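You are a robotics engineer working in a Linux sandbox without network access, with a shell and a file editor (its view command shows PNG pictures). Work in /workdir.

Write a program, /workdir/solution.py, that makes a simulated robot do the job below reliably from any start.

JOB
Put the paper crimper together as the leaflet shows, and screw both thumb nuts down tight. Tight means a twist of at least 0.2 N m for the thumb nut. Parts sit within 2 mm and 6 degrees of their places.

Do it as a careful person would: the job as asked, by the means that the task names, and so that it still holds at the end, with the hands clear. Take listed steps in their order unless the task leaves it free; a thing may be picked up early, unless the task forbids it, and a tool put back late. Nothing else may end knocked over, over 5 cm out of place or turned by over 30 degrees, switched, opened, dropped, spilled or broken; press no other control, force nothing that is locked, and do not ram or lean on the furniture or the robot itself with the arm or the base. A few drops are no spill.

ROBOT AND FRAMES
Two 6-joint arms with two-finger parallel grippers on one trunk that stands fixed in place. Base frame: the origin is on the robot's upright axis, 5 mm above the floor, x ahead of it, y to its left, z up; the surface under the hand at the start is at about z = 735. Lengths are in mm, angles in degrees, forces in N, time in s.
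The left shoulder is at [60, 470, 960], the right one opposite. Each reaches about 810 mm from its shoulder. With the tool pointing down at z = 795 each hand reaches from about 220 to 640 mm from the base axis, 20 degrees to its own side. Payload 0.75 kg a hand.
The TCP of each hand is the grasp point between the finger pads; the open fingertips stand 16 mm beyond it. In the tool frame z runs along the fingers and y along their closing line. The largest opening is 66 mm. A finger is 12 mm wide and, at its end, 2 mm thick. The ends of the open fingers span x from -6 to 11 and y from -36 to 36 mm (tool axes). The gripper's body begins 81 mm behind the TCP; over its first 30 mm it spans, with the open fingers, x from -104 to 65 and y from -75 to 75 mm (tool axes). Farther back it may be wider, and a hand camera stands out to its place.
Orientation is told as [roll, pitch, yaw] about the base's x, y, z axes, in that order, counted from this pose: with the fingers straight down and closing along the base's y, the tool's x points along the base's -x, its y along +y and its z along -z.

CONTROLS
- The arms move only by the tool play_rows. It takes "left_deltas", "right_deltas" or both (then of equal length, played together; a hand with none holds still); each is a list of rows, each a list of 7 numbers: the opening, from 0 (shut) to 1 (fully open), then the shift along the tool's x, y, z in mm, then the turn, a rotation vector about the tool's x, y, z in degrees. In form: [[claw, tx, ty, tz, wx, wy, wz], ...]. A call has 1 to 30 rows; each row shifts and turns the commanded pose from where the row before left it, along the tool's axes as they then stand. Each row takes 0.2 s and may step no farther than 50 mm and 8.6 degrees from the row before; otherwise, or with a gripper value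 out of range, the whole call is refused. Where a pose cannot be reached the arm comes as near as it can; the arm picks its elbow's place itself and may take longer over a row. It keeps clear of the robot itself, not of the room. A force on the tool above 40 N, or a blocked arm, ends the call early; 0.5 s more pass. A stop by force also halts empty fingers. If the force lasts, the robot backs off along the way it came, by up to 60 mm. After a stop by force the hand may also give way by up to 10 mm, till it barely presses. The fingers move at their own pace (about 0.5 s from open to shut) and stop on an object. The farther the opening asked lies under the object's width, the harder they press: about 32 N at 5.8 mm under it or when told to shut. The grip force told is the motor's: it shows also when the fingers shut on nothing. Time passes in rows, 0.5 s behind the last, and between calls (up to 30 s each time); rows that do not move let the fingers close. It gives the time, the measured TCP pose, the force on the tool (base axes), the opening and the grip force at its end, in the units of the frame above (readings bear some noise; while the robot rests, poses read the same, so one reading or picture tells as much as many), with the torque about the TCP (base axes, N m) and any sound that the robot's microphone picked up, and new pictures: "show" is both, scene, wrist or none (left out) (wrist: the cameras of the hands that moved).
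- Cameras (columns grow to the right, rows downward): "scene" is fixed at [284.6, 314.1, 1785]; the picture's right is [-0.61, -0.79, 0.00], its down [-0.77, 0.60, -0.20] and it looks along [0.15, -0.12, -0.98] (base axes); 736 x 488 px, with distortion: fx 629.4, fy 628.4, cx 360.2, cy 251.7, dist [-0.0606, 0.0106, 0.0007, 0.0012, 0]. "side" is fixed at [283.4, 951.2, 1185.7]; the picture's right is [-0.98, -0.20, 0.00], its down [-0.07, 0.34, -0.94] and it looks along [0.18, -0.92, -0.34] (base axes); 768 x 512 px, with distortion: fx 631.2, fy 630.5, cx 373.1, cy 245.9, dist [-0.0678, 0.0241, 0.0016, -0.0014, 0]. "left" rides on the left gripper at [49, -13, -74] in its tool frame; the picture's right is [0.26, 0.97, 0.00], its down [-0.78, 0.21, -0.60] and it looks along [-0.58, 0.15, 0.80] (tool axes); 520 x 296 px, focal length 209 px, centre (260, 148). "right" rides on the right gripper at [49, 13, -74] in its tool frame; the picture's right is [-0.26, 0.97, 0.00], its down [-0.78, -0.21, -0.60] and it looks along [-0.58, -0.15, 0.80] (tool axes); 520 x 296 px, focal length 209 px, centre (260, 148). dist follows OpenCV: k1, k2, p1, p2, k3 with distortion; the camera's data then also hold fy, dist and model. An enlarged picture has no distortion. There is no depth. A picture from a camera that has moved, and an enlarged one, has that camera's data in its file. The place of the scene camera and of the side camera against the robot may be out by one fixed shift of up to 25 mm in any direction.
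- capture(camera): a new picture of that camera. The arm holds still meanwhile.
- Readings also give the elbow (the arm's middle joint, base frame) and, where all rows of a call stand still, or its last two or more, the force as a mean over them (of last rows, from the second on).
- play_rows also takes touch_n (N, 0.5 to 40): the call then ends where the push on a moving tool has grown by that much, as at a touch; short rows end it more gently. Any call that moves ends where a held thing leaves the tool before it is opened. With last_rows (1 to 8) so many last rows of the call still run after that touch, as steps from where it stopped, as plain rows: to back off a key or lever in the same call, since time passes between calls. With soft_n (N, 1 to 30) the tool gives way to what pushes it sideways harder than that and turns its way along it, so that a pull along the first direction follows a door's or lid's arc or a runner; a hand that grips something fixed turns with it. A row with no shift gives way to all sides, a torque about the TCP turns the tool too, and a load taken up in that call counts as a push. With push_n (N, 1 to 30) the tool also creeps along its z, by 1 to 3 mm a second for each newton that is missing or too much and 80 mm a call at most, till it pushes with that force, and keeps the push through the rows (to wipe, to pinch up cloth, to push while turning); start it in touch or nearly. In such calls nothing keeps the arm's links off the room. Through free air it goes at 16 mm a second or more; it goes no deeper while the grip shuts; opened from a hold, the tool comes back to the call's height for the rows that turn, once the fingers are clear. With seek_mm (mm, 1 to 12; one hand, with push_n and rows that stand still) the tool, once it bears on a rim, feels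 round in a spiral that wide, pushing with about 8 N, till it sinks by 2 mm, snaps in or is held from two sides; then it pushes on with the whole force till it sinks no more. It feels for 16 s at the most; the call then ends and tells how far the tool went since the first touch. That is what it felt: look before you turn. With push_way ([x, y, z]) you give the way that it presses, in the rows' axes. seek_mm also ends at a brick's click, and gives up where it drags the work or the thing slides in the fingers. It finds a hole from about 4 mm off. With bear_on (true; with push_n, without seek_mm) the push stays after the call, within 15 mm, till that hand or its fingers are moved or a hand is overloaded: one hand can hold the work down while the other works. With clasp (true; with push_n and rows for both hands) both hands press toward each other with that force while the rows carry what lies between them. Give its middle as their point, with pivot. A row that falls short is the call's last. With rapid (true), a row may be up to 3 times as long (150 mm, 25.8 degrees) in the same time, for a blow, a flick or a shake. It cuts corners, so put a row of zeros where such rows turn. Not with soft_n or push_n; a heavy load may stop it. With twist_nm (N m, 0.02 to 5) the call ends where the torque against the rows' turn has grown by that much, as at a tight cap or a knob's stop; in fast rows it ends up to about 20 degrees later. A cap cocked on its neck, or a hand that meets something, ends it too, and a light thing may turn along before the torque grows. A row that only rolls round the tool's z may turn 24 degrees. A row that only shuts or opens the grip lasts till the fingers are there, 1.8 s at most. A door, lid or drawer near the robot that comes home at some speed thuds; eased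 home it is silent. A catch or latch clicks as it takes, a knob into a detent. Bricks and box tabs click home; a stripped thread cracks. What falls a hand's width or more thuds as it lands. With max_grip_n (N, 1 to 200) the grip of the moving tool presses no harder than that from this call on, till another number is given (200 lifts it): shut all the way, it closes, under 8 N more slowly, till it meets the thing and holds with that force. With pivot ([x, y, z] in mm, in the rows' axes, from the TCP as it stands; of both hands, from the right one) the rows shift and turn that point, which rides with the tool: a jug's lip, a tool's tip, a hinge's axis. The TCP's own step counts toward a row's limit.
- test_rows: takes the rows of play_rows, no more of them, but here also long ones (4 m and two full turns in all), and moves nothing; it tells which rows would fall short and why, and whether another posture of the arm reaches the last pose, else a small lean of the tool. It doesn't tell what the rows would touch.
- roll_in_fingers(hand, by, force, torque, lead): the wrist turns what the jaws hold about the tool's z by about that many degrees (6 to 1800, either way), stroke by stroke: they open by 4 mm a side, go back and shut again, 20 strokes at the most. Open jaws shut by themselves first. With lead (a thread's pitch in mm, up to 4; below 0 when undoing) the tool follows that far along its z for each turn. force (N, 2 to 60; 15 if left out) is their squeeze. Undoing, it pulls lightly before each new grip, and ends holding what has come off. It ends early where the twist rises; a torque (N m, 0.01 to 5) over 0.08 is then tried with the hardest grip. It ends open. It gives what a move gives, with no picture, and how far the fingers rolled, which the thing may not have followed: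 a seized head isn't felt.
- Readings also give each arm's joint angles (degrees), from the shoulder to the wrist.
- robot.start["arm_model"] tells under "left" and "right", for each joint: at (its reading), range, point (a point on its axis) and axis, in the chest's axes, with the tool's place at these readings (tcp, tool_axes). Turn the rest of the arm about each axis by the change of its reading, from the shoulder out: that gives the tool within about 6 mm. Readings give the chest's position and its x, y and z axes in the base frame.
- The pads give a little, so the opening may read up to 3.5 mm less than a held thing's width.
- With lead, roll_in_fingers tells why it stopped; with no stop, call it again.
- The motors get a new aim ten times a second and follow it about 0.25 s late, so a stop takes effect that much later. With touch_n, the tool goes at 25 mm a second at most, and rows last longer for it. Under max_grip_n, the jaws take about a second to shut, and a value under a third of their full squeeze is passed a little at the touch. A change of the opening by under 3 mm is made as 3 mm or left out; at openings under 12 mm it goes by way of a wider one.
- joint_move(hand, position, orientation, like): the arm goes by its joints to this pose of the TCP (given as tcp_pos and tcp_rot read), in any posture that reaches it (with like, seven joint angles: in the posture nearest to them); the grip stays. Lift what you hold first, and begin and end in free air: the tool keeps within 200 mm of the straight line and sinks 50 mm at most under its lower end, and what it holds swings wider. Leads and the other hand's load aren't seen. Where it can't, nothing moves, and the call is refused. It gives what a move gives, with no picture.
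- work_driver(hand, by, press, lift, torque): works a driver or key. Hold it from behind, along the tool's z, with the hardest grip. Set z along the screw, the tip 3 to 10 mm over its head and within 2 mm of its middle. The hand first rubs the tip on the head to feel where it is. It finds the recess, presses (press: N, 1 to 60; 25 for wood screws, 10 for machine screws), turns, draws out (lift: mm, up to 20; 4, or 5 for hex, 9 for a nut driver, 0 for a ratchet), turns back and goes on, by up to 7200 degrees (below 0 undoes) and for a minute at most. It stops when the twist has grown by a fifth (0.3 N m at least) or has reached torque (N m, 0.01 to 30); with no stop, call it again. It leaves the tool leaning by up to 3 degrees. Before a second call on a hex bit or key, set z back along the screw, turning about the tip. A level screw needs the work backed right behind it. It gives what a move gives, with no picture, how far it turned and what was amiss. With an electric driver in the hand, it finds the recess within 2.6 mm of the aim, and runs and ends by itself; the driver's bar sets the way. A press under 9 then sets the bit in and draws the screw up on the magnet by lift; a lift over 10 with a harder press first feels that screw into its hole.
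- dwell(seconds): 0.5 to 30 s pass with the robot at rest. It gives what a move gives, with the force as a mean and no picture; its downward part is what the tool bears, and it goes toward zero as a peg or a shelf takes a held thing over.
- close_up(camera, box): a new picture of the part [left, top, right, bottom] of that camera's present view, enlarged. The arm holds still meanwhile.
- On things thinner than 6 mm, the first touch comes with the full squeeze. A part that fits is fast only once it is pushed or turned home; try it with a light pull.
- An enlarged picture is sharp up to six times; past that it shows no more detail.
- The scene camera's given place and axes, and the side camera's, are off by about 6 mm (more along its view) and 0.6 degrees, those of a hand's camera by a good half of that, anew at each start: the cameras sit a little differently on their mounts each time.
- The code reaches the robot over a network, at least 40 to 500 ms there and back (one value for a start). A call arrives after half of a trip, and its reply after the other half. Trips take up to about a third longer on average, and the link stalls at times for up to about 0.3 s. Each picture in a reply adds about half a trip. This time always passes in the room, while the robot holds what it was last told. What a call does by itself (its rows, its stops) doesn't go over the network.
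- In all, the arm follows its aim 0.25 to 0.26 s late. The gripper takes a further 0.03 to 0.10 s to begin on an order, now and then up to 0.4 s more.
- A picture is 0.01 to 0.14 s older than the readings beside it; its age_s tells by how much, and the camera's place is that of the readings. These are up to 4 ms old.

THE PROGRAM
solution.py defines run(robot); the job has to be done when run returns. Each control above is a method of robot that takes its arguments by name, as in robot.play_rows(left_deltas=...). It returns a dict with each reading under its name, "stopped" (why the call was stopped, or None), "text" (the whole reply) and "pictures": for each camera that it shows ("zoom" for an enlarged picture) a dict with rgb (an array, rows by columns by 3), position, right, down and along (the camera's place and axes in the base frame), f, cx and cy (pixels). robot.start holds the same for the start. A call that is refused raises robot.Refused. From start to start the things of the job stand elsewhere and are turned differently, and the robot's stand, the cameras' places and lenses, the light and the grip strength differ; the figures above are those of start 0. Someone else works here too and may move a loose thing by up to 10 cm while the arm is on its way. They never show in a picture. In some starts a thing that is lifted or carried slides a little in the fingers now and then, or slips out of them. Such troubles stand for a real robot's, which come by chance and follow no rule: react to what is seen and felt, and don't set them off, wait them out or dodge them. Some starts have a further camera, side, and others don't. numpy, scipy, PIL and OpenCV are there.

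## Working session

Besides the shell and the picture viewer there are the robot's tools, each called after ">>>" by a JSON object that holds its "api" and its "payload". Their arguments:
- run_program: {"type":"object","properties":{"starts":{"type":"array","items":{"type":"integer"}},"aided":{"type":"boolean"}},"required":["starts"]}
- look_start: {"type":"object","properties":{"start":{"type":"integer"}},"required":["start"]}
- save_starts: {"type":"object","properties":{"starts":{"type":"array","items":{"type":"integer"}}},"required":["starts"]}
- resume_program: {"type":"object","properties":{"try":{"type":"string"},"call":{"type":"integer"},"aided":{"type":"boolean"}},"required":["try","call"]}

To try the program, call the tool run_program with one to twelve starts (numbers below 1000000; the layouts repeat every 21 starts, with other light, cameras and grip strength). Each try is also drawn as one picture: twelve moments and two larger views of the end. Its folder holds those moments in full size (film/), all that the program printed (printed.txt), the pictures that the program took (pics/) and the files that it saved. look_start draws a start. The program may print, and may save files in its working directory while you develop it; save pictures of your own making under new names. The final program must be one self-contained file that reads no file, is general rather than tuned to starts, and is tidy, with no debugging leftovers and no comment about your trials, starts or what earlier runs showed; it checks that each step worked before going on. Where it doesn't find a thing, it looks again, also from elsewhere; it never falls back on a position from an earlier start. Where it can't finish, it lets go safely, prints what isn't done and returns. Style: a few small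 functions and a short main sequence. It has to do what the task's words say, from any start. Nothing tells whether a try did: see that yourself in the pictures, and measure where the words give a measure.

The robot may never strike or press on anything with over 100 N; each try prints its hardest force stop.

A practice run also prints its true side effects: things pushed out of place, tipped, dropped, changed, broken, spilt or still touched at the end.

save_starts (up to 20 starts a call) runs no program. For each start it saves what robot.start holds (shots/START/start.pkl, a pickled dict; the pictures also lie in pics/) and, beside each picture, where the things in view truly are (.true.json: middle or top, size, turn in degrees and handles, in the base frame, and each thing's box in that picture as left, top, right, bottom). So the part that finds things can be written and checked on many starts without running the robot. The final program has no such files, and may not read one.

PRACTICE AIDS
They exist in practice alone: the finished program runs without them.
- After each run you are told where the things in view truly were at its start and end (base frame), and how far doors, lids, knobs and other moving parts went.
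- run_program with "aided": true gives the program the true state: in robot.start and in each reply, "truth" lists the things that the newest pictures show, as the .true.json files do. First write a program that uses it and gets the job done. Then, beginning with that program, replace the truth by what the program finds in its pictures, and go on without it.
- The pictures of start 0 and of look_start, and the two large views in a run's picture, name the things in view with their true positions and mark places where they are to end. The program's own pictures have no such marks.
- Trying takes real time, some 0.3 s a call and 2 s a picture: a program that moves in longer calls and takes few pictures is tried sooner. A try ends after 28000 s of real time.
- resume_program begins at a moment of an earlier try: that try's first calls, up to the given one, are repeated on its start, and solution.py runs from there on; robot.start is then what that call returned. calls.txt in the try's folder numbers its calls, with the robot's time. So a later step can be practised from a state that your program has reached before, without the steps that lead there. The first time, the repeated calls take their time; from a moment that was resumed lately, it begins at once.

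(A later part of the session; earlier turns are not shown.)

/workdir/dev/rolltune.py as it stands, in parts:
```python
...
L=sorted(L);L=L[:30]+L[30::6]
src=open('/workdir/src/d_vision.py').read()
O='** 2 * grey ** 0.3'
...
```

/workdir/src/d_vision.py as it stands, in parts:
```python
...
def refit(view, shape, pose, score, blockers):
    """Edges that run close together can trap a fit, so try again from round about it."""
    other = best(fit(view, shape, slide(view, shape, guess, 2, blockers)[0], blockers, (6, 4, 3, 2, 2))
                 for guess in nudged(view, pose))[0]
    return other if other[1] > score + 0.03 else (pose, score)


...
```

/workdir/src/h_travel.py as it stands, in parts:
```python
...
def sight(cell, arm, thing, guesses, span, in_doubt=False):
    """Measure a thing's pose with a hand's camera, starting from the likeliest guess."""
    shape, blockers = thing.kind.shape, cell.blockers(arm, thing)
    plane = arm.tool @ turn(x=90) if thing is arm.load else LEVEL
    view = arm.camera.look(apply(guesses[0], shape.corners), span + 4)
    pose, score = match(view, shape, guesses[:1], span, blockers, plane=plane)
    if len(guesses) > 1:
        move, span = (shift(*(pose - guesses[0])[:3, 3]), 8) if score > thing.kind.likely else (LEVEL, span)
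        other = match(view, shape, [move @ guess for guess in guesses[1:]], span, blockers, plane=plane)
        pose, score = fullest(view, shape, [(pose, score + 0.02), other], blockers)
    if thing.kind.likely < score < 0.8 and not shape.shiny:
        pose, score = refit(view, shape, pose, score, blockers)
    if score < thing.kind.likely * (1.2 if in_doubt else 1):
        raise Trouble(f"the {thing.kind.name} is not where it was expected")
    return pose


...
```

```bash
cd /workdir && cat src/f_kinds.py src/g_cell.py src/z_main.py
```

```text
# ---------------------------------------------------------------- how things look, lie and are held

@dataclass(eq=False)
class Grip:
    hold: np.ndarray        # the part's pose in the tool
    width: float
    cost: float
    final: bool             # good enough to put the part in its place with


@dataclass(eq=False)
class Kind:
    name: str
    shape: Shape
    tint: tuple             # least and most of log(red / green) and log(blue / green), against the bench
    patch: tuple            # length, width and height above the table of what shows that tint from above
    rests: list             # the ways it may lie, from the middle of that patch
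    grips: list = ()
    twins: list = ()        # turns that leave it fit for its place
    entry: float = 0.0      # its height above its place where it may first catch on the frame
    sides: list = ()        # directions in it that may point up half way through turning it over
    darkest: float = 0.2    # its least brightness against the bench
    faintest: float = 0.2   # how much more of that tint its patch has than what is round it, at the least
    likely: float = 0.45    # the score of a fit that will do where it is expected
    found: float = 0.56     # and the one that tells it from all else of its colour and size

    @property
    def small(self):
        return np.ptp(self.shape.corners) < 30


def holding(attitude, lean, depth, point=(0, 0, 0), x=TIP[0]):
    """The hold with a point of the part depth mm behind the fingertips, the tool leaning about its closing line."""
    return shift(x, 0, TIP[2] - depth) @ turn(y=lean) @ DOWN @ attitude @ inv(shift(*point))


def roller_grips(middle):
    """By the barrel or, where that is hemmed in, by an end of the shaft."""
    return [Grip(holding(turn(z=end) @ turn(x=spin), lean, depth, (x, 0, 0), 1), width, cost, lean == end == cost == 0)
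            for x, depth, width, cost in ((middle, 7, 30, 0), (-44, 3, 10, 25), (44, 3, 10, 25))
            for end, spin, lean in product((0, 180), range(-40, 41, 5), range(-45, 46, 5))]


def block_grips():
    across = [Grip(holding(turn(z=side), lean, depth, (0, y, 2.5)), 20, cost, abs(lean) <= 20 and y == 0)
              for side, lean, (depth, y, cost)
              in product((-90, 90), range(-180, 180, 5), ((2, 0, 0), (0, 0, 1), (2, -7, 6), (2, 7, 6)))]
    return across + [Grip(holding(turn(x=side), lean, 2), 16, 2, False)
                     for side, lean in product((-90, 90), range(-180, 180, 5))]


def plate_grips():
    return [Grip(holding(turn(z=end), lean, depth), 54, cost, -15 <= lean <= 35)
            for end, lean, (depth, cost) in product((0, 180), range(-45, 46, 5), ((12, 0), (7, 2), (3, 4), (1.5, 10)))]


def nut_grips():
    return [Grip(holding(turn(z=yaw), lean, depth + 3.5 * (lean == 0), (0, 0, 3)), 26, cost, lean == 0)
            for yaw, lean, (depth, cost) in product(range(0, 360, 15), range(-180, 180, 5), ((3, 0), (1, 8)))]


def post_grips(width, yaw, *points):
    """Grips by which the frame or the board can be slid over the table, at points in their order of preference."""
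    return [Grip(holding(turn(z=yaw + side), lean, 0, point), width, 8 * rank, False)
            for (rank, point), side, lean in product(enumerate(points), (0, 180), range(-45, 46, 5))]


def rough_grips(shape, pose):
    """Grips of a small part as it lies, from all sides; deep ones are best."""
    def width(way):
        return np.ptp(apply(way, shape.corners)[:, 1])

    narrowest = min(spun([placed(pose, np.zeros(3))], 1, 180), key=width)
    return [Grip(holding(way, lean, depth), width(way), cost + (width(way) - width(narrowest)) / 2, False)
            for way, lean, (depth, cost)
            in product(spun([narrowest], 15), range(-50, 51, 5), ((5, 0), (2, 15), (0, 30)))]


def spun(attitudes, step, end=360):
    return [turn(z=yaw) @ attitude for attitude in attitudes for yaw in range(0, end, step)]


TEAL, WHITE = (-3, -0.14, -0.3, 0.5), (0.1, 0.0)
ROLLS = [turn(x=spin) for spin in range(-60, 61, 5)]
A_LEAFLET = Kind("leaflet", LEAFLET, (0.03, 0.3, -0.05, 0.3), (420, 24, 16),
                 spun([turn(z=-3) @ shift(y=-12)], 3, 7), darkest=0.5, faintest=0.35, found=0.2)
A_FRAME = Kind("frame", FRAME, TEAL, (160, 110, 25), spun([turn(z=-30)], 6, 61),
               post_grips(12, 90, (-40, 0, 36), (-40, 16, 60), (-40, -16, 60)), found=0.38)
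A_CLOSED_FRAME = replace(A_FRAME, shape=CLOSED_FRAME)
A_BOARD = Kind("parts board", BOARD, (0.19, 0.6, -0.37, -0.08), (270, 220, 8), [LEVEL],
               post_grips(30, 0, (-30, -6, 20), (-110, -6, 20)) + post_grips(36, 0, (-40, -72, 13)))
A_DRIVE_ROLLER = Kind("drive roller", DRIVE_ROLLER, (0.7, 4, -0.6, 0.6), (18, 40, 35), spun([shift(x=-62.6)], 10),
                      roller_grips(5), ROLLS, POST_TOP - 47 + 6, likely=0.29, found=0.34)
AN_UPPER_ROLLER = Kind("upper roller", UPPER_ROLLER, (0.05, 0.3, -0.03, 0.3), (60, 29, 32), spun([turn(z=-8)], 4, 17),
                       roller_grips(0), spun(ROLLS, 180), POST_TOP - 77 + 6, likely=0.29, found=0.34)
A_PLATE = Kind("top plate", PLATE, TEAL, (110, 54, 25), [LEVEL], plate_grips(), spun([LEVEL], 180), 20)
A_BLOCK = Kind("bearing block", BLOCK, (0.05, 0.19, -0.075, 0.05), (20, 20, 16),
               spun([LEVEL, turn(x=180)], 15, 180) + spun([turn(x=90), turn(y=90), turn(x=28), turn(y=28)], 15),
               block_grips(), spun([LEVEL], 180), 16, [(0, 1, 0), (0, -1, 0)])
A_NUT = Kind("thumb nut", NUT, (0.1, 0.75, -3, -0.38), (22, 22, 16),
             [LEVEL, turn(y=180)] + spun([turn(y=25), turn(y=155)], 24)
             + spun([turn(y=54), turn(y=78), turn(y=90)], 12),
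             nut_grips(), spun([LEVEL], 15), 12, ring(1, 0), found=0.45)
# ---------------------------------------------------------------- what stands where

BENCH = np.dstack(np.meshgrid(np.arange(190.0, 830, 2), np.arange(-560.0, 600, 2), indexing="ij"))
LOOSE = [A_DRIVE_ROLLER, AN_UPPER_ROLLER, A_PLATE, A_NUT, A_NUT, A_BLOCK, A_BLOCK]


@dataclass(eq=False)
class Thing:
    kind: Kind
    pose: np.ndarray = None
    seat: np.ndarray = None     # its pose in the frame, once it is put in
    slid_from: tuple = ()


class Cell:
    """The robot and what is known about the things before it."""

    def __init__(self, robot):
        self.robot, self.table, self.scene = robot, 735.0, Camera(robot, "scene")
        self.arms = self.left, self.right = Arm(robot, "left"), Arm(robot, "right")
        self.things = [Thing(kind) for kind in [A_LEAFLET, A_FRAME, A_BOARD] + LOOSE]
        self.leaflet, self.frame, self.board = self.things[:3]
        self.empty_spots, self.unknown = [], np.zeros(BENCH.shape[:2], bool)

    def loose(self, kind):
        return [thing for thing in self.things if thing.kind is kind and thing.seat is None]

    def missing(self):
        return [thing for thing in self.things if thing.pose is None and thing not in (self.left.load, self.right.load)]

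    def lying(self):
        return [thing for thing in self.things if thing.kind in LOOSE and thing.seat is None and thing.pose is not None]

    def misses_at(self, pose):
        """How often a hand's camera has found nothing there."""
        return sum(norm(pose[:2, 3] - spot) < 12 for spot in self.empty_spots)

    def carried_by(self, base):
        """The parts that go along with the frame or the board."""
        fitted = [part for part in self.things if part.seat is not None and base is self.frame]
        return fitted + [part for part in self.lying()
                         if base.kind.shape.depth(np.r_[(inv(base.pose) @ part.pose)[:2, 3], 4]) > 0]

    def solids(self, *but):
        return [(thing.kind.shape, thing.pose if thing.seat is None else self.frame.pose @ thing.seat)
                for thing in self.things
                if (thing if thing.seat is None else self.frame).pose is not None and thing not in but]

    def blockers(self, arm, thing):
        """What may hide a thing from a hand's camera."""
        near = [(shape, pose) for shape, pose in self.solids(thing, arm.load, self.leaflet, self.board)
                if norm((pose - arm.tool)[:2, 3]) < 200]
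        held = [(arm.load.kind.shape, arm.tool @ arm.hold)] if arm.load not in (None, thing) else []
        return arm.camera.fingers + held + near

    def landed(self, thing, pose, way=UP, start=10.0):
        """The pose moved down along a way, from start mm higher, till it rests on something. Rollers tip too."""
        shape, way = thing.kind.shape, way / way[2]
        under = [(BOARD_AS_SUPPORT if other is BOARD else other, place)
                 for other, place in self.solids(thing, self.leaflet) if thing.kind in LOOSE]

        def dropped(pose):
            height, bottom = start, self.table - lowest(shape, pose)
            while height > bottom and (room := gap([(shape, shift(*height * way) @ pose)], under)) > -1.0:
                height -= max(room, 0.5)
            return shift(*(height + 1.0 if height > bottom else bottom) * way) @ pose

        rest = dropped(levelled(pose) if shape.shiny else pose)
        for tip in (-4, 4) if shape.shiny else ():
            while (tipped := dropped(rest @ turn(y=tip)))[2, 3] < rest[2, 3] - 0.3:
                rest = tipped
        return rest


def tints(view, level, known, darkest):
    """The bench as from straight above: log(red / green) and log(blue / green) against its own colour.

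    Known solids and what is too dark or too aslant are left out. Small spots that outshine the bench count as white.
    """
    points, free = np.insert(BENCH, 2, level, axis=2), np.ones(view.rgb.shape[:2], np.uint8)
    for shape, pose in known:
        cv2.fillConvexPoly(free, cv2.convexHull(view.project(apply(pose, shape.corners)).round().astype(np.int32)), 0)
    rgb, free = (cv2.remap(image, view.project(points).astype(np.float32), None, cv2.INTER_LINEAR)
                 for image in (view.rgb, cv2.erode(free, None)))
    free = (free > 0) & (norm(BENCH - view.pose[:2, 3], axis=2) < 1.25 * (view.pose[2, 3] - level))
    greenness = (rgb[..., 1] + 8.0) / (rgb[..., 0] + 8.0)
    mat = rgb[free & (abs(greenness - np.percentile(greenness[free], 70)) < 0.08)]
    rgb[~free] = bench = np.median(mat[mat[:, 1] >= np.median(mat[:, 1])], axis=0)
    colours = np.log((rgb + 8.0) / (bench + 8.0))
    tint = (colours[..., ::2] - colours[..., 1:2]) * (colours.max(2, keepdims=True) > np.log(darkest))
    tint[((colours > 0.03) & (rgb > 1.12 * cv2.medianBlur(rgb, 31))).all(2)] = WHITE
    return tint


def patches(cell, camera, view, kind):
    """Poses of the patches of a kind's colour and size that no known thing accounts for, likeliest first."""
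    length, width, height = kind.patch
    known = camera.fingers + cell.solids(cell.board, None if kind.tint == TEAL else cell.frame)
    tint = tints(view, cell.table + height, known, kind.darkest)
    mask = ((tint > kind.tint[::2]) & (tint < kind.tint[1::2])).all(2).astype(np.float32)
    reach = int(np.hypot(length, width) / 4) + 7
    across = 2 * np.dstack(np.mgrid[-reach:reach + 1, -reach:reach + 1])
    yaws, answers = range(-180, 0, 6 if length != width else 180), []
    for yaw in yaws:
        outside = (abs(across @ turn(z=yaw)[:2, :2]) - (length / 2, width / 2)).max(2)
        inner, rim = outside <= 0, (outside > 2) & (outside < 12)
        answers.append(cv2.filter2D(mask, -1, inner / inner.sum() - rim / rim.sum()))
    answer, turns = np.max(answers, axis=0), np.argmax(answers, axis=0)
    for _ in range(9):
        at = np.unravel_index(answer.argmax(), answer.shape)
        if answer[at] < kind.faintest:
            return
        yield shift(*BENCH[at], cell.table + height) @ turn(z=yaws[turns[at]])
        answer[norm(BENCH - BENCH[at], axis=2) < 0.4 * (length + width)] = 0


def recognise(cell, camera, thing, patch):
    """Look closely at a patch. Gives the pose that the thing has if it is there, and its score.

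    The scene camera is trusted less at a spot each time that a hand's camera has found nothing there.
    """
    kind, way = thing.kind, camera.pose[:3, 3] - patch[:3, 3]
    guesses = [standing(kind.shape, patch @ rest, cell.table) for rest in kind.rests]
    if kind in LOOSE:
        first = cell.landed(thing, patch @ kind.rests[0], way, 130)
        guesses = [placed(rest, first[:3, 3]) if kind.small else cell.landed(thing, patch @ rest, way, 30)
                   for rest in kind.rests]
    span = max(kind.patch[0] / 5, 7) / unit(way)[2] ** 2
    view = camera.look([apply(guess, box(*zip(*kind.shape.bounds))) for guess in guesses], 11 + span / 2)
    pose, score = match(view, kind.shape, guesses, span, camera.fingers, (10 + norm(way) / 40, 8))
    score *= min(1.3 * share_in_view(view, kind.shape, pose, camera.fingers), 1)
    pose = cell.landed(thing, levelled(pose) if angle(pose[:3, 2], UP) < 7 else pose, way, 40)
    return pose, score - 0.07 * cell.misses_at(pose) * (camera is cell.scene)


def search(cell, camera):
    """Look over the bench for the things whose places are not known, and note where else it is not bare."""
    view = camera.look(np.insert(BENCH[::20, ::20], 2, cell.table, axis=2), 100)
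    for kind in dict.fromkeys(thing.kind for thing in cell.missing()):
        missing = [thing for thing in cell.missing() if thing.kind is kind]
        finds = [recognise(cell, camera, missing[0], patch) for patch in patches(cell, camera, view, kind)]
        for pose, score in best(finds, len(finds)):
            others = cell.solids(cell.board, cell.leaflet)
            taken = gap([(kind.shape, pose)], others) < -4 or any(norm((pose - at)[:3, 3]) < 12 for _, at in others)
            if missing and score > kind.found and not taken:
                missing.pop().pose = pose
    if camera is cell.scene:
        cell.unknown = norm(tints(view, cell.table, cell.solids(), 0.01), axis=2) > 0.08
# ---------------------------------------------------------------- the job

TRIES = 8


def survey(cell):
    """Find all loose things afresh."""
    park(cell, *cell.arms)
    for thing in cell.things:
        if thing.seat is None:
            thing.pose = None
    search(cell, cell.scene)
    look_around(cell, cell.frame, cell.board, cell.leaflet)
    if cell.frame.pose is None:
        raise Trouble("the frame is not to be seen")


def look_around(cell, *wanted):
    """Search the bench with the hands' cameras while any of some things is missing."""
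    for x, y in product((310, 440, 570, 680), (170, 0, 340, -170, -340)):
        arm = cell.left if y > 0 else cell.right
        if any(thing.pose is None for thing in wanted):
            for tool in islice(viewpoints(cell, arm, np.array([x, y, cell.table]), 330), 1):
                travel(cell, arm, tool)
                search(cell, arm.camera)


def nearest(cell, kind, place):
    look_around(cell, *cell.loose(kind))
    if not (found := [part for part in cell.loose(kind) if part.pose is not None]):
        raise Trouble(f"no {kind.name} is to be seen")
    return min(found, key=lambda part: norm((part.pose - place)[:3, 3]))


def get_ready(cell):
    park(cell, cell.right, cell.left)
    for arm in cell.arms:
        calibrate_camera(arm)
    survey(cell)
    marks = [cell.frame, nearest(cell, A_PLATE, LEVEL)]
    calibrate_arms(cell, marks)
    park(cell, *cell.arms)
    calibrate_scene(cell, marks)
    survey(cell)


def draw_near(cell):
    """Slide the frame and the board to where the arms can work on them, a few times at the most."""
    for thing, awkwardness in ((cell.frame, frame_awkwardness), (cell.board, board_awkwardness)):
        if thing.pose is not None and len(thing.slid_from) < 4:
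            if (way := handiest_way(cell, thing, awkwardness)) is not None:
                thing.slid_from += (thing.pose,)
                drag(cell, thing, way)
                survey(cell)


def fit_part(cell, kind, seat):
    """Put a part in its place, by way of the table if it has to change hands or be turned over."""
    for part in cell.loose(kind):
        if part.pose is None or norm((part.pose - cell.frame.pose @ seat)[:2, 3]) < 25:
            with suppress(Trouble):
                return check_seat(cell, examine(cell, cell.frame), part, seat)
    draw_near(cell)
    part = nearest(cell, kind, cell.frame.pose @ seat)
    for _ in range(7):
        examine(cell, part)
        move = plan(cell, part, seat)
        pick(cell, part, move)
        if move.final:
            insert(cell, part, move)
            release(move.arm)
            return check_seat(cell, move.arm, part, move.target)
        set_down(cell, part, move)
    raise Trouble(f"the {kind.name} cannot be brought into a good grip")


def fasten(cell, seat):
    """Put a nut on a stud and screw it down. One that an earlier attempt has left there is checked afresh."""
    for part in cell.things:
        if part.seat is not None and np.allclose(part.seat[:3, 3], seat[:3, 3]):
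            part.seat = part.pose = None
    screw_down(cell, fit_part(cell, A_NUT, seat))


def tidy_up(cell):
    board = cell.board
    if board.slid_from and board.pose is not None:
        back = (board.slid_from[0] - board.pose)[:2, 3]
        if norm(back) > 35:
            drag(cell, board, shift(*back - 15 * unit(back)))


def recover(cell):
    """After a mishap, get the hands clear and empty, and see where everything is now."""
    for arm in cell.arms:
        if arm.opening < 5:
            arm.load = None
        if arm.claw < 1 and not arm.load:
            release(arm)
    survey(cell)
    for arm in cell.arms:
        if arm.load:
            set_down(cell, arm.load, way_to_let_go(cell, arm))


def persist(cell, step, *details):
    """Whether a step worked within a few tries."""
    for again in range(TRIES):
        try:
            if again:
                recover(cell)
            step(cell, *details)
            return True
        except (Trouble, cell.robot.Refused) as trouble:
            print("Trouble:", trouble)
    return False


JOB = {
    "find the parts": (get_ready,),
    "fit the drive roller": (fit_part, A_DRIVE_ROLLER, shift(z=47)),
    "fit the upper roller": (fit_part, AN_UPPER_ROLLER, shift(z=77)),
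    "fit the first bearing block": (fit_part, A_BLOCK, shift(40, 0, 90)),
    "fit the second bearing block": (fit_part, A_BLOCK, shift(-40, 0, 90)),
    "fit the top plate": (fit_part, A_PLATE, shift(z=102)),
    "screw the first thumb nut down": (fasten, shift(*STUDS[0], 114)),
    "screw the second thumb nut down": (fasten, shift(*STUDS[1], 114)),
    "put the parts board back": (tidy_up,),
}


def run(robot):
    cell, to_do = Cell(robot), list(JOB)
    while to_do and persist(cell, *JOB[to_do[0]]):
        to_do.pop(0)
    with suppress(Trouble, robot.Refused):
        recover(cell)
    print("Not done: " + ", ".join(to_do) if to_do else "The crimper is assembled and both thumb nuts are tight.")
```

```bash
cd /workdir && cat src/i_plan.py src/k_assembly.py; cat dev/x_scr.py; cat build.py
```

```text
# ---------------------------------------------------------------- choosing a grip

STANDOFF, SPARE = 40.0, 11.0
MOST_LEAN = 56.0
LEANING = np.array([DOWN @ turn(y=lean) for lean in range(-50, 51, 5)])


@dataclass
class Move:
    cost: float
    arm: Arm = None
    grip: Grip = None
    target: np.ndarray = None   # where the thing goes: on the table or, if final, in the frame
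    final: bool = False


def effort(cell, arm, tool):
    """The cost of an awkward posture; infinite out of reach."""
    lean, ready = angle(-tool[:3, 2], UP), tool @ shift(z=-STANDOFF)
    if lean > MOST_LEAN or not arm.reaches(tool, ready, above(cell, arm, ready), above(cell, arm, tool), tool):
        return np.inf
    q = arm.joints_for(tool)
    return (lean / 20) ** 2 + (q[5] / 120) ** 2 + max(25 - q[4], 0) / 5 + (max(75 - q[2], 0) / 16) ** 2


def crowding(room, wanted=6.0):
    """The cost of a tight spot; infinite where there is no room."""
    return max(wanted - room, 0) ** 2 / 2 if room > 1.0 else np.inf


def tightness(cell, pose, grip, *but):
    """The cost of what is in the hand's way as it takes or leaves a thing."""
    tool, room = pose @ inv(grip.hold), np.inf
    ready = tool @ shift(z=-STANDOFF)
    for on_way in (tool, between(tool, ready, 0.4), ready, shift(z=25) @ tool, shift(z=60) @ tool):
        if room > 1:
            room = min(room, clearance(cell, hand(on_way, grip.width + SPARE), *but))
    return crowding(room)


def fouling(shape, grip):
    """The cost of a grip in which the thing itself is in the open hand's way."""
    return crowding(gap(hand(LEVEL, grip.width + SPARE + 4), [(shape, grip.hold)]))


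def cheapest(moves, extra_cost, count=1):
    """The cheapest moves once an extra cost, slow to work out, is added."""
    kept = []
    for move in sorted(moves, key=lambda move: move.cost):
        if move.cost == np.inf or len(kept) == count and move.cost >= kept[-1].cost - 0.5:
            break
        move.cost += extra_cost(move)
        kept = sorted(kept + [move] * int(move.cost < np.inf), key=lambda move: move.cost)[:count]
    return kept


def pickups(cell, part, pose, arms, grips, count):
    moves = [Move(grip.cost + effort(cell, arm, pose @ inv(grip.hold)), arm, grip)
             for arm, grip in product(arms, grips)]
    return cheapest(moves, lambda move: max(fouling(part.kind.shape, move.grip),
                                            tightness(cell, pose, move.grip, part)), count)


def direct_moves(cell, part, pose, seat):
    """The best way, if there is one, for the left hand to take a part straight to its place."""
    def tool(move, height):
        return cell.frame.pose @ shift(z=height) @ move.target @ inv(move.grip.hold)

    picks = pickups(cell, part, pose, [cell.left], [grip for grip in part.kind.grips if grip.final], 12)
    moves = [Move(pick.cost, pick.arm, pick.grip, seat @ twin, True) for twin, pick in product(part.kind.twins, picks)]
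    for move in moves:
        move.cost += effort(cell, move.arm, tool(move, 0))
    return cheapest(moves, lambda move: crowding(clearance(cell, hand(tool(move, 7), move.grip.width + 6), part), 4))


def free_spots(cell, part, arm):
    """Roomy spots on the table within easy reach of an arm and of the left one."""
    scored = []
    for x, y in product(range(270, 420, 25), range(-130, 340, 30)):
        pose = standing(part.kind.shape, shift(x, y) @ turn(z=-90), cell.table)
        room = gap([(part.kind.shape, pose)], cell.solids(part) + [(TRUNK, shift(56, 0, -55))], 45)
        room -= 300 * max(cell.unknown[norm(BENCH - (x, y), axis=2) < 65].mean() - 0.12, 0)
        scored.append((pose[:3, 3], room - sum(each.beyond(pose[:3, 3], 520) ** 2 / 120 for each in (arm, cell.left))))
    return [spot for spot, _ in best(scored, 5)]


def overhang(part, attitude, grip):
    """How far the hand reaches under a held part, with a little to spare."""
    hand_bottom = min(lowest(*solid) for solid in hand(attitude @ inv(grip.hold), 0))
    return max(lowest(part.kind.shape, attitude) + 1.5 - hand_bottom, 0)


def attitudes(part, grip, ups):
    """How a held part can meet the table with one of some directions in it about up, each with its cost."""
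    parts = LEANING @ grip.hold
    off = np.degrees(np.arccos(np.clip((parts[:, 2, :3] @ np.transpose(ups)).max(1), -1, 1)))
    return [(parts[k], off[k] / 2 + 16 * (1 + LEANING[k, 2, 2]))
            for k in np.flatnonzero(off < (11 if part.kind.small else 2))
            if overhang(part, parts[k], grip) < (1.5 if part.kind.small else 4)]


def put_downs(cell, part, arm, grip, choices):
    """The best places on the table for a held part, in one of some attitudes; one for each way it may face."""
    def extra_cost(move):
        room = gap([(part.kind.shape, move.target)], cell.solids(part))
        return crowding(room - 6, 9) + tightness(cell, move.target, grip, part)

    spots, moves = free_spots(cell, part, arm), []
    choices = [(attitude, cell.table + overhang(part, attitude, grip), cost) for attitude, cost in choices]
    for yaw in range(0, 360, 30):
        targets = [(standing(part.kind.shape, placed(turn(z=yaw) @ attitude, spot), level), cost)
                   for (attitude, level, cost), spot in product(choices, spots)]
        moves += cheapest([Move(cost + effort(cell, arm, target @ inv(grip.hold)) / 2, arm, grip, target)
                           for target, cost in targets], extra_cost)
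    return sorted(moves, key=lambda move: move.cost)


def staged_moves(cell, part, pose, grips, ups):
    """Ways to lay a part within the left hand's reach with one of some directions in it up, the best first."""
    choices = {}
    for grip in grips:
        if ways := attitudes(part, grip, ups):
            choices[replace(grip, cost=grip.cost + min(cost for _, cost in ways))] = ways
    for pick in pickups(cell, part, pose, cell.arms, choices, 4):
        for move in put_downs(cell, part, pick.arm, pick.grip, choices[pick.grip]):
            yield replace(move, cost=move.cost + pick.cost)


def plan(cell, part, seat):
    """The next move for a part: into its place, else upright onto the table, else onto its side, else elsewhere."""
    kind, upright = part.kind, [twin[2, :3] for twin in part.kind.twins]

    def direct(pose):
        return direct_moves(cell, part, pose, seat)

    def righting(pose):
        return staged_moves(cell, part, pose, kind.grips, upright)

    def tipping(pose):
        return staged_moves(cell, part, pose, kind.grips, kind.sides)

    def shifting(pose):
        return staged_moves(cell, part, pose, rough_grips(kind.shape, pose), [pose[2, :3]])

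    for move in direct(part.pose):
        return move
    pairs = [(righting, direct), (tipping, righting), (shifting, righting), (tipping, shifting), (shifting, tipping)]
    for first, second in pairs if kind.small else pairs[:1]:
        ways = ((move, -move.cost - after.cost) for move in first(part.pose)
                for after in islice(second(move.target), 1))
        for move, _ in best(islice(ways, 2 if first is righting else 8)):
            return move
    raise Trouble(f"no hand can take the {kind.name}")


def way_to_let_go(cell, arm):
    """The move that lays what a hand holds most flatly on the table, however it is held."""
    parts = [placed(part, np.zeros(3)) for part in LEANING @ arm.hold]
    choices = [(part, -3 * lowest(arm.load.kind.shape, part)) for part in parts]
    for move in put_downs(cell, arm.load, arm, Grip(arm.hold, arm.opening + 4, 0, False), choices):
        return move
    raise Trouble(f"there is no room to put the {arm.load.kind.name} down")


def slides(cell, thing, way):
    """The best move, if there is one, that slides the frame or the board by a shift."""
    ends, load = (thing.pose, way @ thing.pose), cell.carried_by(thing)

    def extra_cost(move):
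        return max(fouling(thing.kind.shape, move.grip), tightness(cell, ends[0], move.grip, thing),
                   tightness(cell, ends[1], move.grip, thing, *load))

    moves = [Move(grip.cost + sum(effort(cell, arm, pose @ inv(grip.hold)) for pose in ends) / 2, arm, grip, ends[1])
             for arm, grip in product(cell.arms, thing.kind.grips)]
    return cheapest(moves, extra_cost)


def frame_awkwardness(cell, pose):
    """The cost of a frame that is far from the left arm or in the way to a part, and of pulling it along the pads."""
    across, along = abs((inv(cell.frame.pose) @ pose)[:2, 3])
    cost = cell.left.beyond(apply(pose, (*STUDS[0], 0)), 535) / 5 + max(along - across / 2, 0) / 8
    for part in set(cell.lying()) - set(cell.carried_by(cell.frame)):
        place = part.pose[:2, 3]
        cost += (25 - gap([(FRAME, pose)], [(part.kind.shape, part.pose)], 25)) / 2
        if part.kind.small or part not in cell.carried_by(cell.board):
            hand_place = place + 70 * unit(cell.left.shoulder[:2] - place)
            cost += max((140 if part.kind.small else 185) - norm(hand_place - pose[:2, 3]), 0) / 5
    return cost


def board_awkwardness(cell, pose):
    """The cost of a board whose load is hard to reach. The plate is held best if it need not change hands."""
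    cost = 0
    for part in cell.carried_by(cell.board):
        arms, reach = ([cell.left], 655) if part.kind is A_PLATE else (cell.arms, 690 if part.kind.small else 672)
        place = (pose @ inv(cell.board.pose) @ part.pose)[:3, 3]
        cost += min(arm.beyond(place, reach) for arm in arms) ** 2 / 70
    return cost


def handiest_way(cell, thing, awkwardness):
    """The shift by which the frame or the board is best slid; None if it is best left alone."""
    shape, start = thing.kind.shape, thing.pose
    around = [solid for solid in cell.solids() if gap([(shape, start)], [solid]) > 3] + [(TRUNK, shift(11, 0, -55))]

    def hindrance(move):
        if not slides(cell, thing, move.target):
            return np.inf
        path = [(shape, between(LEVEL, move.target, share) @ start) for share in np.linspace(0.2, 1, 6)]
        room = gap(path, around, 40)
        return max(gap([(shape, start)], around, 40) - room, 0) / 6 + 8 * (room < 2)

    moves = [Move(awkwardness(cell, start))]
    for length, bearing in product(range(30, 250, 15), range(90, 271, 15)):
        way = shift(*length * turn(z=bearing)[:3, 0])
        moves.append(Move(4 + length / 50 + awkwardness(cell, way @ start), target=way))
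    return cheapest(moves, lambda move: 0 if move.target is None else hindrance(move))[0].target
# ---------------------------------------------------------------- putting parts in

# Toward the shoulder and across. The arm gives way outward when it presses down, so it aims a little short.
AIMS = [(0.6, 0), (1.4, 0), (0.8, 0.8), (0.8, -0.8), (2.1, 0), (-0.2, 0)]


def sight_frame(cell, arm):
    cell.frame.pose = sight(cell, arm, cell.frame, [cell.frame.pose], 12)


def peek_at_frame(cell, arm, over):
    """The plate hides the frame, so look at it from beside the pose over it."""
    def edges_in_view(tool):
        view = View(arm.camera.plain, tool @ arm.camera.mount)
        return share_in_view(view, FRAME, cell.frame.pose, fingers(tool, arm.opening) + [(PLATE, tool @ arm.hold)])

    tools = [shift(*aside) @ over for aside in ring(55, 0, sides=12)]
    tool, _ = best((tool, edges_in_view(tool) * arm.reaches(over, tool)) for tool in tools)[0]
    arm.line(tool)
    sight_frame(cell, arm)
    arm.line(over)


def insert(cell, part, move):
    """Line the held part up over its place and lower it in. Where it catches, lift it and aim a little aside."""
    arm, frame, entry = move.arm, cell.frame, part.kind.entry
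    bottom = THREAD if part.kind is A_NUT else 2
    inward = turn(z=heading(arm.shoulder - frame.pose[:3, 3]))[:2, :2]

    def tool(height, aim=(0, 0)):
        return shift(*inward @ aim) @ frame.pose @ shift(z=height) @ move.target @ inv(arm.hold)

    def held():
        return shift(*-move.target[:3, 3]) @ inv(frame.pose) @ arm.tool @ arm.hold

    def lowered(aim):
        heights = [*np.arange(entry - 5, bottom + 3, -8), bottom]
        for height, goal in [(height, tool(height, aim)) for height in heights]:
            arm.line(goal, pace=3)
            if height > entry - 20:
                check_hold(cell, arm)
            if held()[2, 3] > min(height + 7, entry - 2) or angle(held()[:3, 0], move.target[:3, 0]) > 7:
                break
        return held()[2, 3] < min(bottom + 5, entry - 3)

    check_hold(cell, arm, 5)
    travel(cell, arm, tool(entry + 22))
    for aim in AIMS:
        check_hold(cell, arm, 5)
        arm.line(tool(entry + 12))
        if part.kind is A_PLATE:
            peek_at_frame(cell, arm, tool(entry + 12))
        else:
            sight_frame(cell, arm)
        check_hold(cell, arm)
        settle(arm, tool(entry + 2, aim), 0.8)
        if lowered(aim):
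            return
        arm.line(shift(z=entry + 12 - held()[2, 3]) @ arm.tool, pace=5)
    raise Trouble(f"the {part.kind.name} does not go in")


def check_seat(cell, arm, part, seat):
    """Count a part as fitted if it is seen in its place; a nut, anywhere on its thread."""
    thread = THREAD * (part.kind is A_NUT)
    part.pose = sight(cell, arm, part, [cell.frame.pose @ shift(z=thread / 2) @ seat], 5, in_doubt=True)
    off = shift(*-seat[:3, 3]) @ inv(cell.frame.pose) @ part.pose @ inv(placed(seat, np.zeros(3)))
    if norm(off[:2, 3]) > 3.5 or off[2, 3] > thread + 2.5 or angle(off[:3, 2], UP) > 6:
        raise Trouble(f"the {part.kind.name} does not sit in its place")
    part.seat = seat
    if part.kind is A_PLATE:
        cell.frame.kind = A_CLOSED_FRAME
        cell.things.remove(part)
    return part


# ---------------------------------------------------------------- screwing a nut down

NUT_IN_PADS = TIP - 5 * UP
SNUG, TIGHT, AMPLE = 0.18, 0.27, 0.36       # N m at the wrist, whose own friction takes up to 0.06


def swivel(arm, start, begin, end):
    """Turn the tool clockwise about the nut in its pads, from one angle past a pose to another."""
    angles = np.linspace(begin, end, int(abs(end - begin) / 7) + 2)[1:]
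    arm.follow([start @ shift(*NUT_IN_PADS) @ turn(z=each) @ shift(*-NUT_IN_PADS) for each in angles])


def stroke(arm, step, most, enough, count):
    """Turn the nut step by step till the twist is enough, then open and turn back.

    Gives the hardest twist that was felt, as a mean over count steps.
    """
    start, readings, twist, turned = arm.tool, [], 0.0, 0
    while turned < most and twist < enough:
        swivel(arm, start, turned, turned + step)
        turned += step
        readings.append(arm.twist)
        twist = max(twist, sum(readings[-count:]) / count)
    arm.grip(40)
    swivel(arm, start, turned, 0)
    return twist


def wound_back(arm, nut):
    """The pose from which a stroke begins."""
    tool = placed(DOWN, nut.pose[:3, 3])
    return tool @ turn(z=-160 - arm.joints_for(tool)[5]) @ shift(*-NUT_IN_PADS)


def grip_nut(cell, arm, nut):
    """Close the fingers with the nut in the middle of the pads, lest it roll out of them."""
    for _ in range(5):
        nut.pose = sight(cell, arm, nut, [nut.pose], 5)
        if norm((wound_back(arm, nut) - arm.tool)[:3, 3] * (1, 1, 0.6)) < 1:
            break
        arm.come_again(wound_back(arm, nut))
    arm.grip(0)
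    if arm.opening < 21:
        raise Trouble("the fingers missed the thumb nut")


def screw_down(cell, nut):
    """Run a nut down in long strokes till it is snug, then tighten it till two short, slow ones have felt it tight."""
    arm, twist, felt_tight = cell.left, 0.0, 0
    travel(cell, arm, shift(z=20) @ wound_back(arm, nut))
    nut.pose = sight(cell, arm, nut, [nut.pose], 10)
    arm.grip(40)
    for _ in range(16):
        grip_nut(cell, arm, nut)
        if twist < SNUG:
            twist = stroke(arm, 20, 320, SNUG, 1)
        else:
            twist = stroke(arm, 3, 48, AMPLE, 3)
            felt_tight += twist >= TIGHT
        if felt_tight == 2:
            break
    else:
        raise Trouble("the thumb nut does not get tight")
    release(arm)
    if (inv(cell.frame.pose @ nut.seat) @ sight(cell, arm, nut, [nut.pose], 5))[2, 3] > 0.6 * THREAD:
        raise Trouble("the thumb nut is tight, but not down on the plate")
    print(f"A thumb nut is down, with {twist:.2f} N m at the wrist.")
# dev only: scatter the small parts before the job
def scramble(cell):
    rng=np.random.default_rng(int(abs(cell.robot.start['left_tcp_pos'][0])*1000+len(_DONE)))
    while len(_DONE)<4:
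        P=[p for p in cell.lying() if p.kind.small and all(norm(p.pose[:2,3]-d)>45 for d in _DONE)]
        if not P: break
        part=P[0];_DONE.append(np.zeros(2));examine(cell,part)
        picks=pickups(cell,part,part.pose,cell.arms,part.kind.grips,40)
        if not picks: _DONE[-1]=part.pose[:2,3];continue
        for _ in range(3000):
            m=picks[rng.integers(len(picks))];xy=rng.uniform((245,-340),(690,240))
            if min(a.beyond(np.r_[xy,0],690) for a in cell.arms)>0: continue
            z=cell.table+(30 if BOARD.depth(np.r_[apply(inv(cell.board.pose),(*xy,0))[:2],4])>-12 else 22)
            for _ in range(30):
                tool=turn(z=rng.uniform(0,360))@DOWN@turn(y=rng.uniform(-45,45));target=placed(tool@m.grip.hold,np.r_[xy,z])
                if effort(cell,m.arm,target@inv(m.grip.hold))<np.inf: break
            else: continue
            if min(gap([(part.kind.shape,shift(z=h)@target)],cell.solids(part,cell.board)) for h in(0,-12))>6 and gap([(part.kind.shape,target)],cell.solids(part))>3 and tightness(cell,target,m.grip,part)<3: break
        else: _DONE[-1]=part.pose[:2,3];continue
        _DONE[-1]=xy;m.target=target;pick(cell,part,m);set_down(cell,part,m)
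    survey(cell);say('SCRAMBLED')
_DONE=[]
JOB={'find the parts':JOB['find the parts'],'scramble':(scramble,),**JOB}
import glob,sys
def source():
    return '\n\n\n'.join(open(f).read().strip('\n') for f in sorted(glob.glob('/workdir/src/*.py')))+'\n'
if __name__=='__main__':
    s=source()
    if 'final' not in sys.argv: s+='\n'+open('/workdir/dev/hooks.py').read().replace("exec(open('/workdir/dev/hooks2.py').read())",open('/workdir/dev/hooks2.py').read()+''.join(open(f).read() for f in sys.argv[1:]))
    compile(s,'solution.py','exec');open('/workdir/solution.py','w').write(s)
```

```bash
cd /workdir && python - <<'E'
import re
p='src/d_vision.py';s=open(p).read()
s=s.replace("    return other if other[1] > score + 0.03 else (pose, score)","    return refit(view, shape, *other, blockers) if other[1] > score + 0.03 else (pose, score)")
open(p,'w').write(s)
p='src/h_travel.py';s=open(p).read()
s=s.replace("""    if thing.kind.likely < score < 0.8 and not shape.shiny:
        pose, score = refit(view, shape, pose, score, blockers)
""","""    may_be_tipped = not shape.shiny or in_doubt and len(guesses) > 1
    if may_be_tipped and 1 < score / thing.kind.likely < 1.75:
        pose, score = refit(view, shape, pose, score, blockers)
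""")
open(p,'w').write(s)
E
python build.py final && awk 'length>120{print FILENAME": "FNR": "length}' solution.py; python -m pyflakes solution.py 2>&1 | head; cat dev/hooks.py dev/hooks2.py; python build.py dev/x_scr.py; cp -r src /tmp/src_052
```

```text
python3.13: No module named pyflakes
# dev-only instrumentation, appended to the built program
import os,pickle,time as _time,sys
np.set_printoptions(precision=1,suppress=True,linewidth=170)
os.makedirs('dbg',exist_ok=True);_N=[0];_CALLS=[0];_TRUTH={};_LOG=open('log.txt','w')
def say(*a): print(f'[{_CALLS[0]}]',*a,file=_LOG,flush=True)
_NAMES={id(v):k for k,v in list(globals().items()) if isinstance(v,Shape)};_NAMES.update({id(v):f'FINGERS[{k}]' for k,v in FINGERS.items()})
def _dump(view,shape,guesses,span,blockers,slack,pose,score):
    _N[0]+=1;name=f'dbg/{_N[0]:03d}_{_NAMES.get(id(shape),"x")}'
    if not hasattr(view,'file'): view.file=name+'.jpg';cv2.imwrite(view.file,view.rgb[:,:,::-1],[1,95])
    pickle.dump(dict(file=view.file,f=view.f,c=view.centre+.5,cam=view.pose,shape=_NAMES.get(id(shape)),guesses=guesses,span=span,slack=slack,blockers=[(_NAMES.get(id(s)),p) for s,p in blockers],pose=pose,score=score,call=_CALLS[0],truth=_TRUTH.get("now"),by=sys._getframe(3).f_code.co_name+"<"+sys._getframe(4).f_code.co_name+"<"+getattr(sys._getframe(4).f_back,"f_code").co_name),open(name+'.pkl','wb'))
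_match=match
def match(view,shape,guesses,span,blockers=(),slack=(10,10),plane=LEVEL):
    r=_match(view,shape,guesses,span,blockers,slack,plane);_dump(view,shape,guesses,span,blockers,(slack,plane),*r);return r
class _Spy:
    def __init__(s,r): s._r=r;s.start=r.start;s.Refused=r.Refused;s._t(r.start)
    def _t(s,rep):
        if rep.get('truth'): _TRUTH['now']=rep['truth']
        if 'left_tcp_pos' in rep: _TRUTH['reply']=rep
    def __getattr__(s,n):
        def f(**k):
            rep=getattr(s._r,n)(**k);_CALLS[0]+=1;s._t(rep)
            if rep.get('stopped') or n=='roll_in_fingers' or 'sound' in rep['text'] or 'out of reach' in rep['text']: say(n,'STOP',rep.get('stopped'),'|',' / '.join(l for l in rep['text'].split('\n') if not l.startswith(('left_','right_','chest','time')))[:500])
            return rep
        return f
def desc(p): return f'{p[:3,3]} yaw {heading(p[:,0]):.1f} tilt {angle(p[:3,2],UP):.1f}'
def versus(thing,pose=None):
    pose=thing.pose if pose is None else pose
    if pose is None: return f'{thing.kind.name}: MISSING'
    c=apply(pose,np.mean(thing.kind.shape.bounds,axis=0));T=[t for t in _TRUTH.get('now',[]) if t['name'].endswith(thing.kind.name)]
    if not T: return f'{thing.kind.name}: {desc(pose)}'
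    t=min(T,key=lambda t:norm(c-t['centre']));return f"{thing.kind.name}: {desc(pose)} err {c-t['centre']} true yaw {t['yaw']} tilt {t['tilt']}"
_search=search
def search(cell,camera):
    t=_time.process_time();miss=[x for x in cell.things if x.pose is None];_search(cell,camera);say('search',camera.name,f'{_time.process_time()-t:.1f}s')
    for x in miss: say('  ',versus(x))
_cal=calibrate_scene
def calibrate_scene(cell,k):
    m=cell.scene.mount;_cal(cell,k);say('cal L',cell.left.errors,'R',cell.right.errors,'table',round(cell.table,1),'scene',to_step(inv(m)@cell.scene.mount))
exec(open('/workdir/dev/hooks2.py').read())
_run=run
def run(robot):
    try: _run(_Spy(robot))
    except BaseException:
        import traceback;say(traceback.format_exc()[-900:]);print('CRASH',repr(sys.exc_info()[1]))
    finally: say('cpu',round(_time.process_time(),1))
_CELL=[]
_sight=sight
def sight(cell,arm,thing,guesses,span,*a,**k):
    _CELL[:]=[cell]
    try: p=_sight(cell,arm,thing,guesses,span,*a,**k)
    except Trouble: say('  sight FAILED',thing.kind.name,'dbg',_N[0],f'{_LAST[0]:.2f}');raise
    by=sys._getframe(1).f_code.co_name;extra=''
    if thing is cell.frame and arm.load: extra=f'HELD in frame {to_step(inv(p)@arm.tool@arm.hold)} F {np.array(_TRUTH["reply"][arm.name+"_contact_force"])}'
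    elif thing is arm.load and norm((p-cell.frame.pose)[:2,3])<70: extra=f'HELD in frame {desc(inv(cell.frame.pose)@p)}'
    elif thing is not cell.frame and norm((p-cell.frame.pose)[:2,3])<60 and arm.load is None: extra=f'in frame {desc(inv(cell.frame.pose)@p)}'
    say(f'  {by} {thing.kind.name.split()[-1]} d{_N[0]} {_LAST[0]:.2f} moved {to_step(inv(guesses[0])@p)}',extra);return p
_LAST=[0];_match2=match
def match(*a,**k):
    r=_match2(*a,**k);_LAST[:]=[max(r[1],_LAST[0]) if _LAST[-1] is a[0] else r[1],a[0]];return r
def _wrap(name,note=lambda *a:''):
    f=globals()[name]
    def g(*a,**k):
        say(name.upper(),note(*a),'t',_TRUTH['reply']['time']);return f(*a,**k)
    globals()[name]=g
_wrap('pick',lambda c,p,m:f'{versus(p)} | {m.arm.name} lean {angle(-(p.pose@inv(m.grip.hold))[:3,2],UP):.0f} w {m.grip.width:.0f} cost {m.cost:.0f} final {m.final}')
_wrap('insert',lambda c,p,m:f'open {m.arm.opening} slip {to_step(inv(m.grip.hold)@m.arm.hold)}');_wrap('set_down',lambda c,p,m:desc(m.target))
_wrap('drag',lambda c,t,m:f'{t.kind.name} {m[:2,3]}');_wrap('recover')
_KINDS={k:v for k,v in globals().items() if isinstance(v,Kind)}
def checkpoint(cell):
    idx=lambda t:None if t is None else cell.things.index(t)
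    pickle.dump(dict(table=cell.table,scene=cell.scene.mount,plain={c.name:c.plain for c in (cell.scene,cell.left.camera,cell.right.camera)},start={k:cell.robot.start[k] for k in('arm_model','chest position')},things=[([k for k,v in _KINDS.items() if v is t.kind][0],t.pose,t.seat) for t in cell.things],homes={idx(t):t.slid_from[0] for t in cell.things if t.slid_from},
      arms=[(a.errors,a.trim,a.claw,a.command,a.camera.mount,idx(a.load),a.hold) for a in cell.arms],reply={k:v for k,v in _TRUTH['reply'].items() if k!='pictures'}),open(f'state_{_CALLS[0]}.pkl','wb'))
def restore(robot,f):
    s=pickle.load(open(f,'rb'));robot.start={**s['reply'],**robot.start,**s['start'],'pictures':s['plain']};_TRUTH['reply']=robot.start;c=Cell(robot);c.table=s['table'];c.scene.mount=s['scene'];_CALLS[0]=int(f.split('_')[-1][:-4])
    c.things=[Thing(_KINDS[k],p,q) for k,p,q in s['things']];c.leaflet,c.frame,c.board=c.things[:3]
    for k,p in s['homes'].items(): c.things[k].slid_from=(p,)
    for a,v in zip(c.arms,s['arms']): a.errors,a.trim,a.claw,a.command,a.camera.mount,k,a.hold=v;a.load=None if k is None else c.things[k]
    return c
_persist=persist
def persist(c,step,*d):
    checkpoint(c);say('STEP',step.__name__,getattr(d[0],'name','') if d else '','t',_TRUTH['reply']['time']);return _persist(c,step,*d)
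_TW=[];_swivel=swivel;_stroke=stroke
def swivel(arm,s,a,b):
    _swivel(arm,s,a,b)
    if b>a: _TW.append(int(round(100*arm.twist)));_TRUTH['grip']=_TRUTH['reply']['left_grasp_force']
def stroke(arm,step,*a):
    _TW.clear()
    try: return _stroke(arm,step,*a)
    finally: say('STROKE',step,*_TW,'grip',_TRUTH.get('grip'))
_print=print
def print(*a,**k):
    if 'file' in k: return _print(*a,**k)
    say('PRINT',*a);'Trouble' in str(a) or _print(' '.join(map(str,a))[:40])
```

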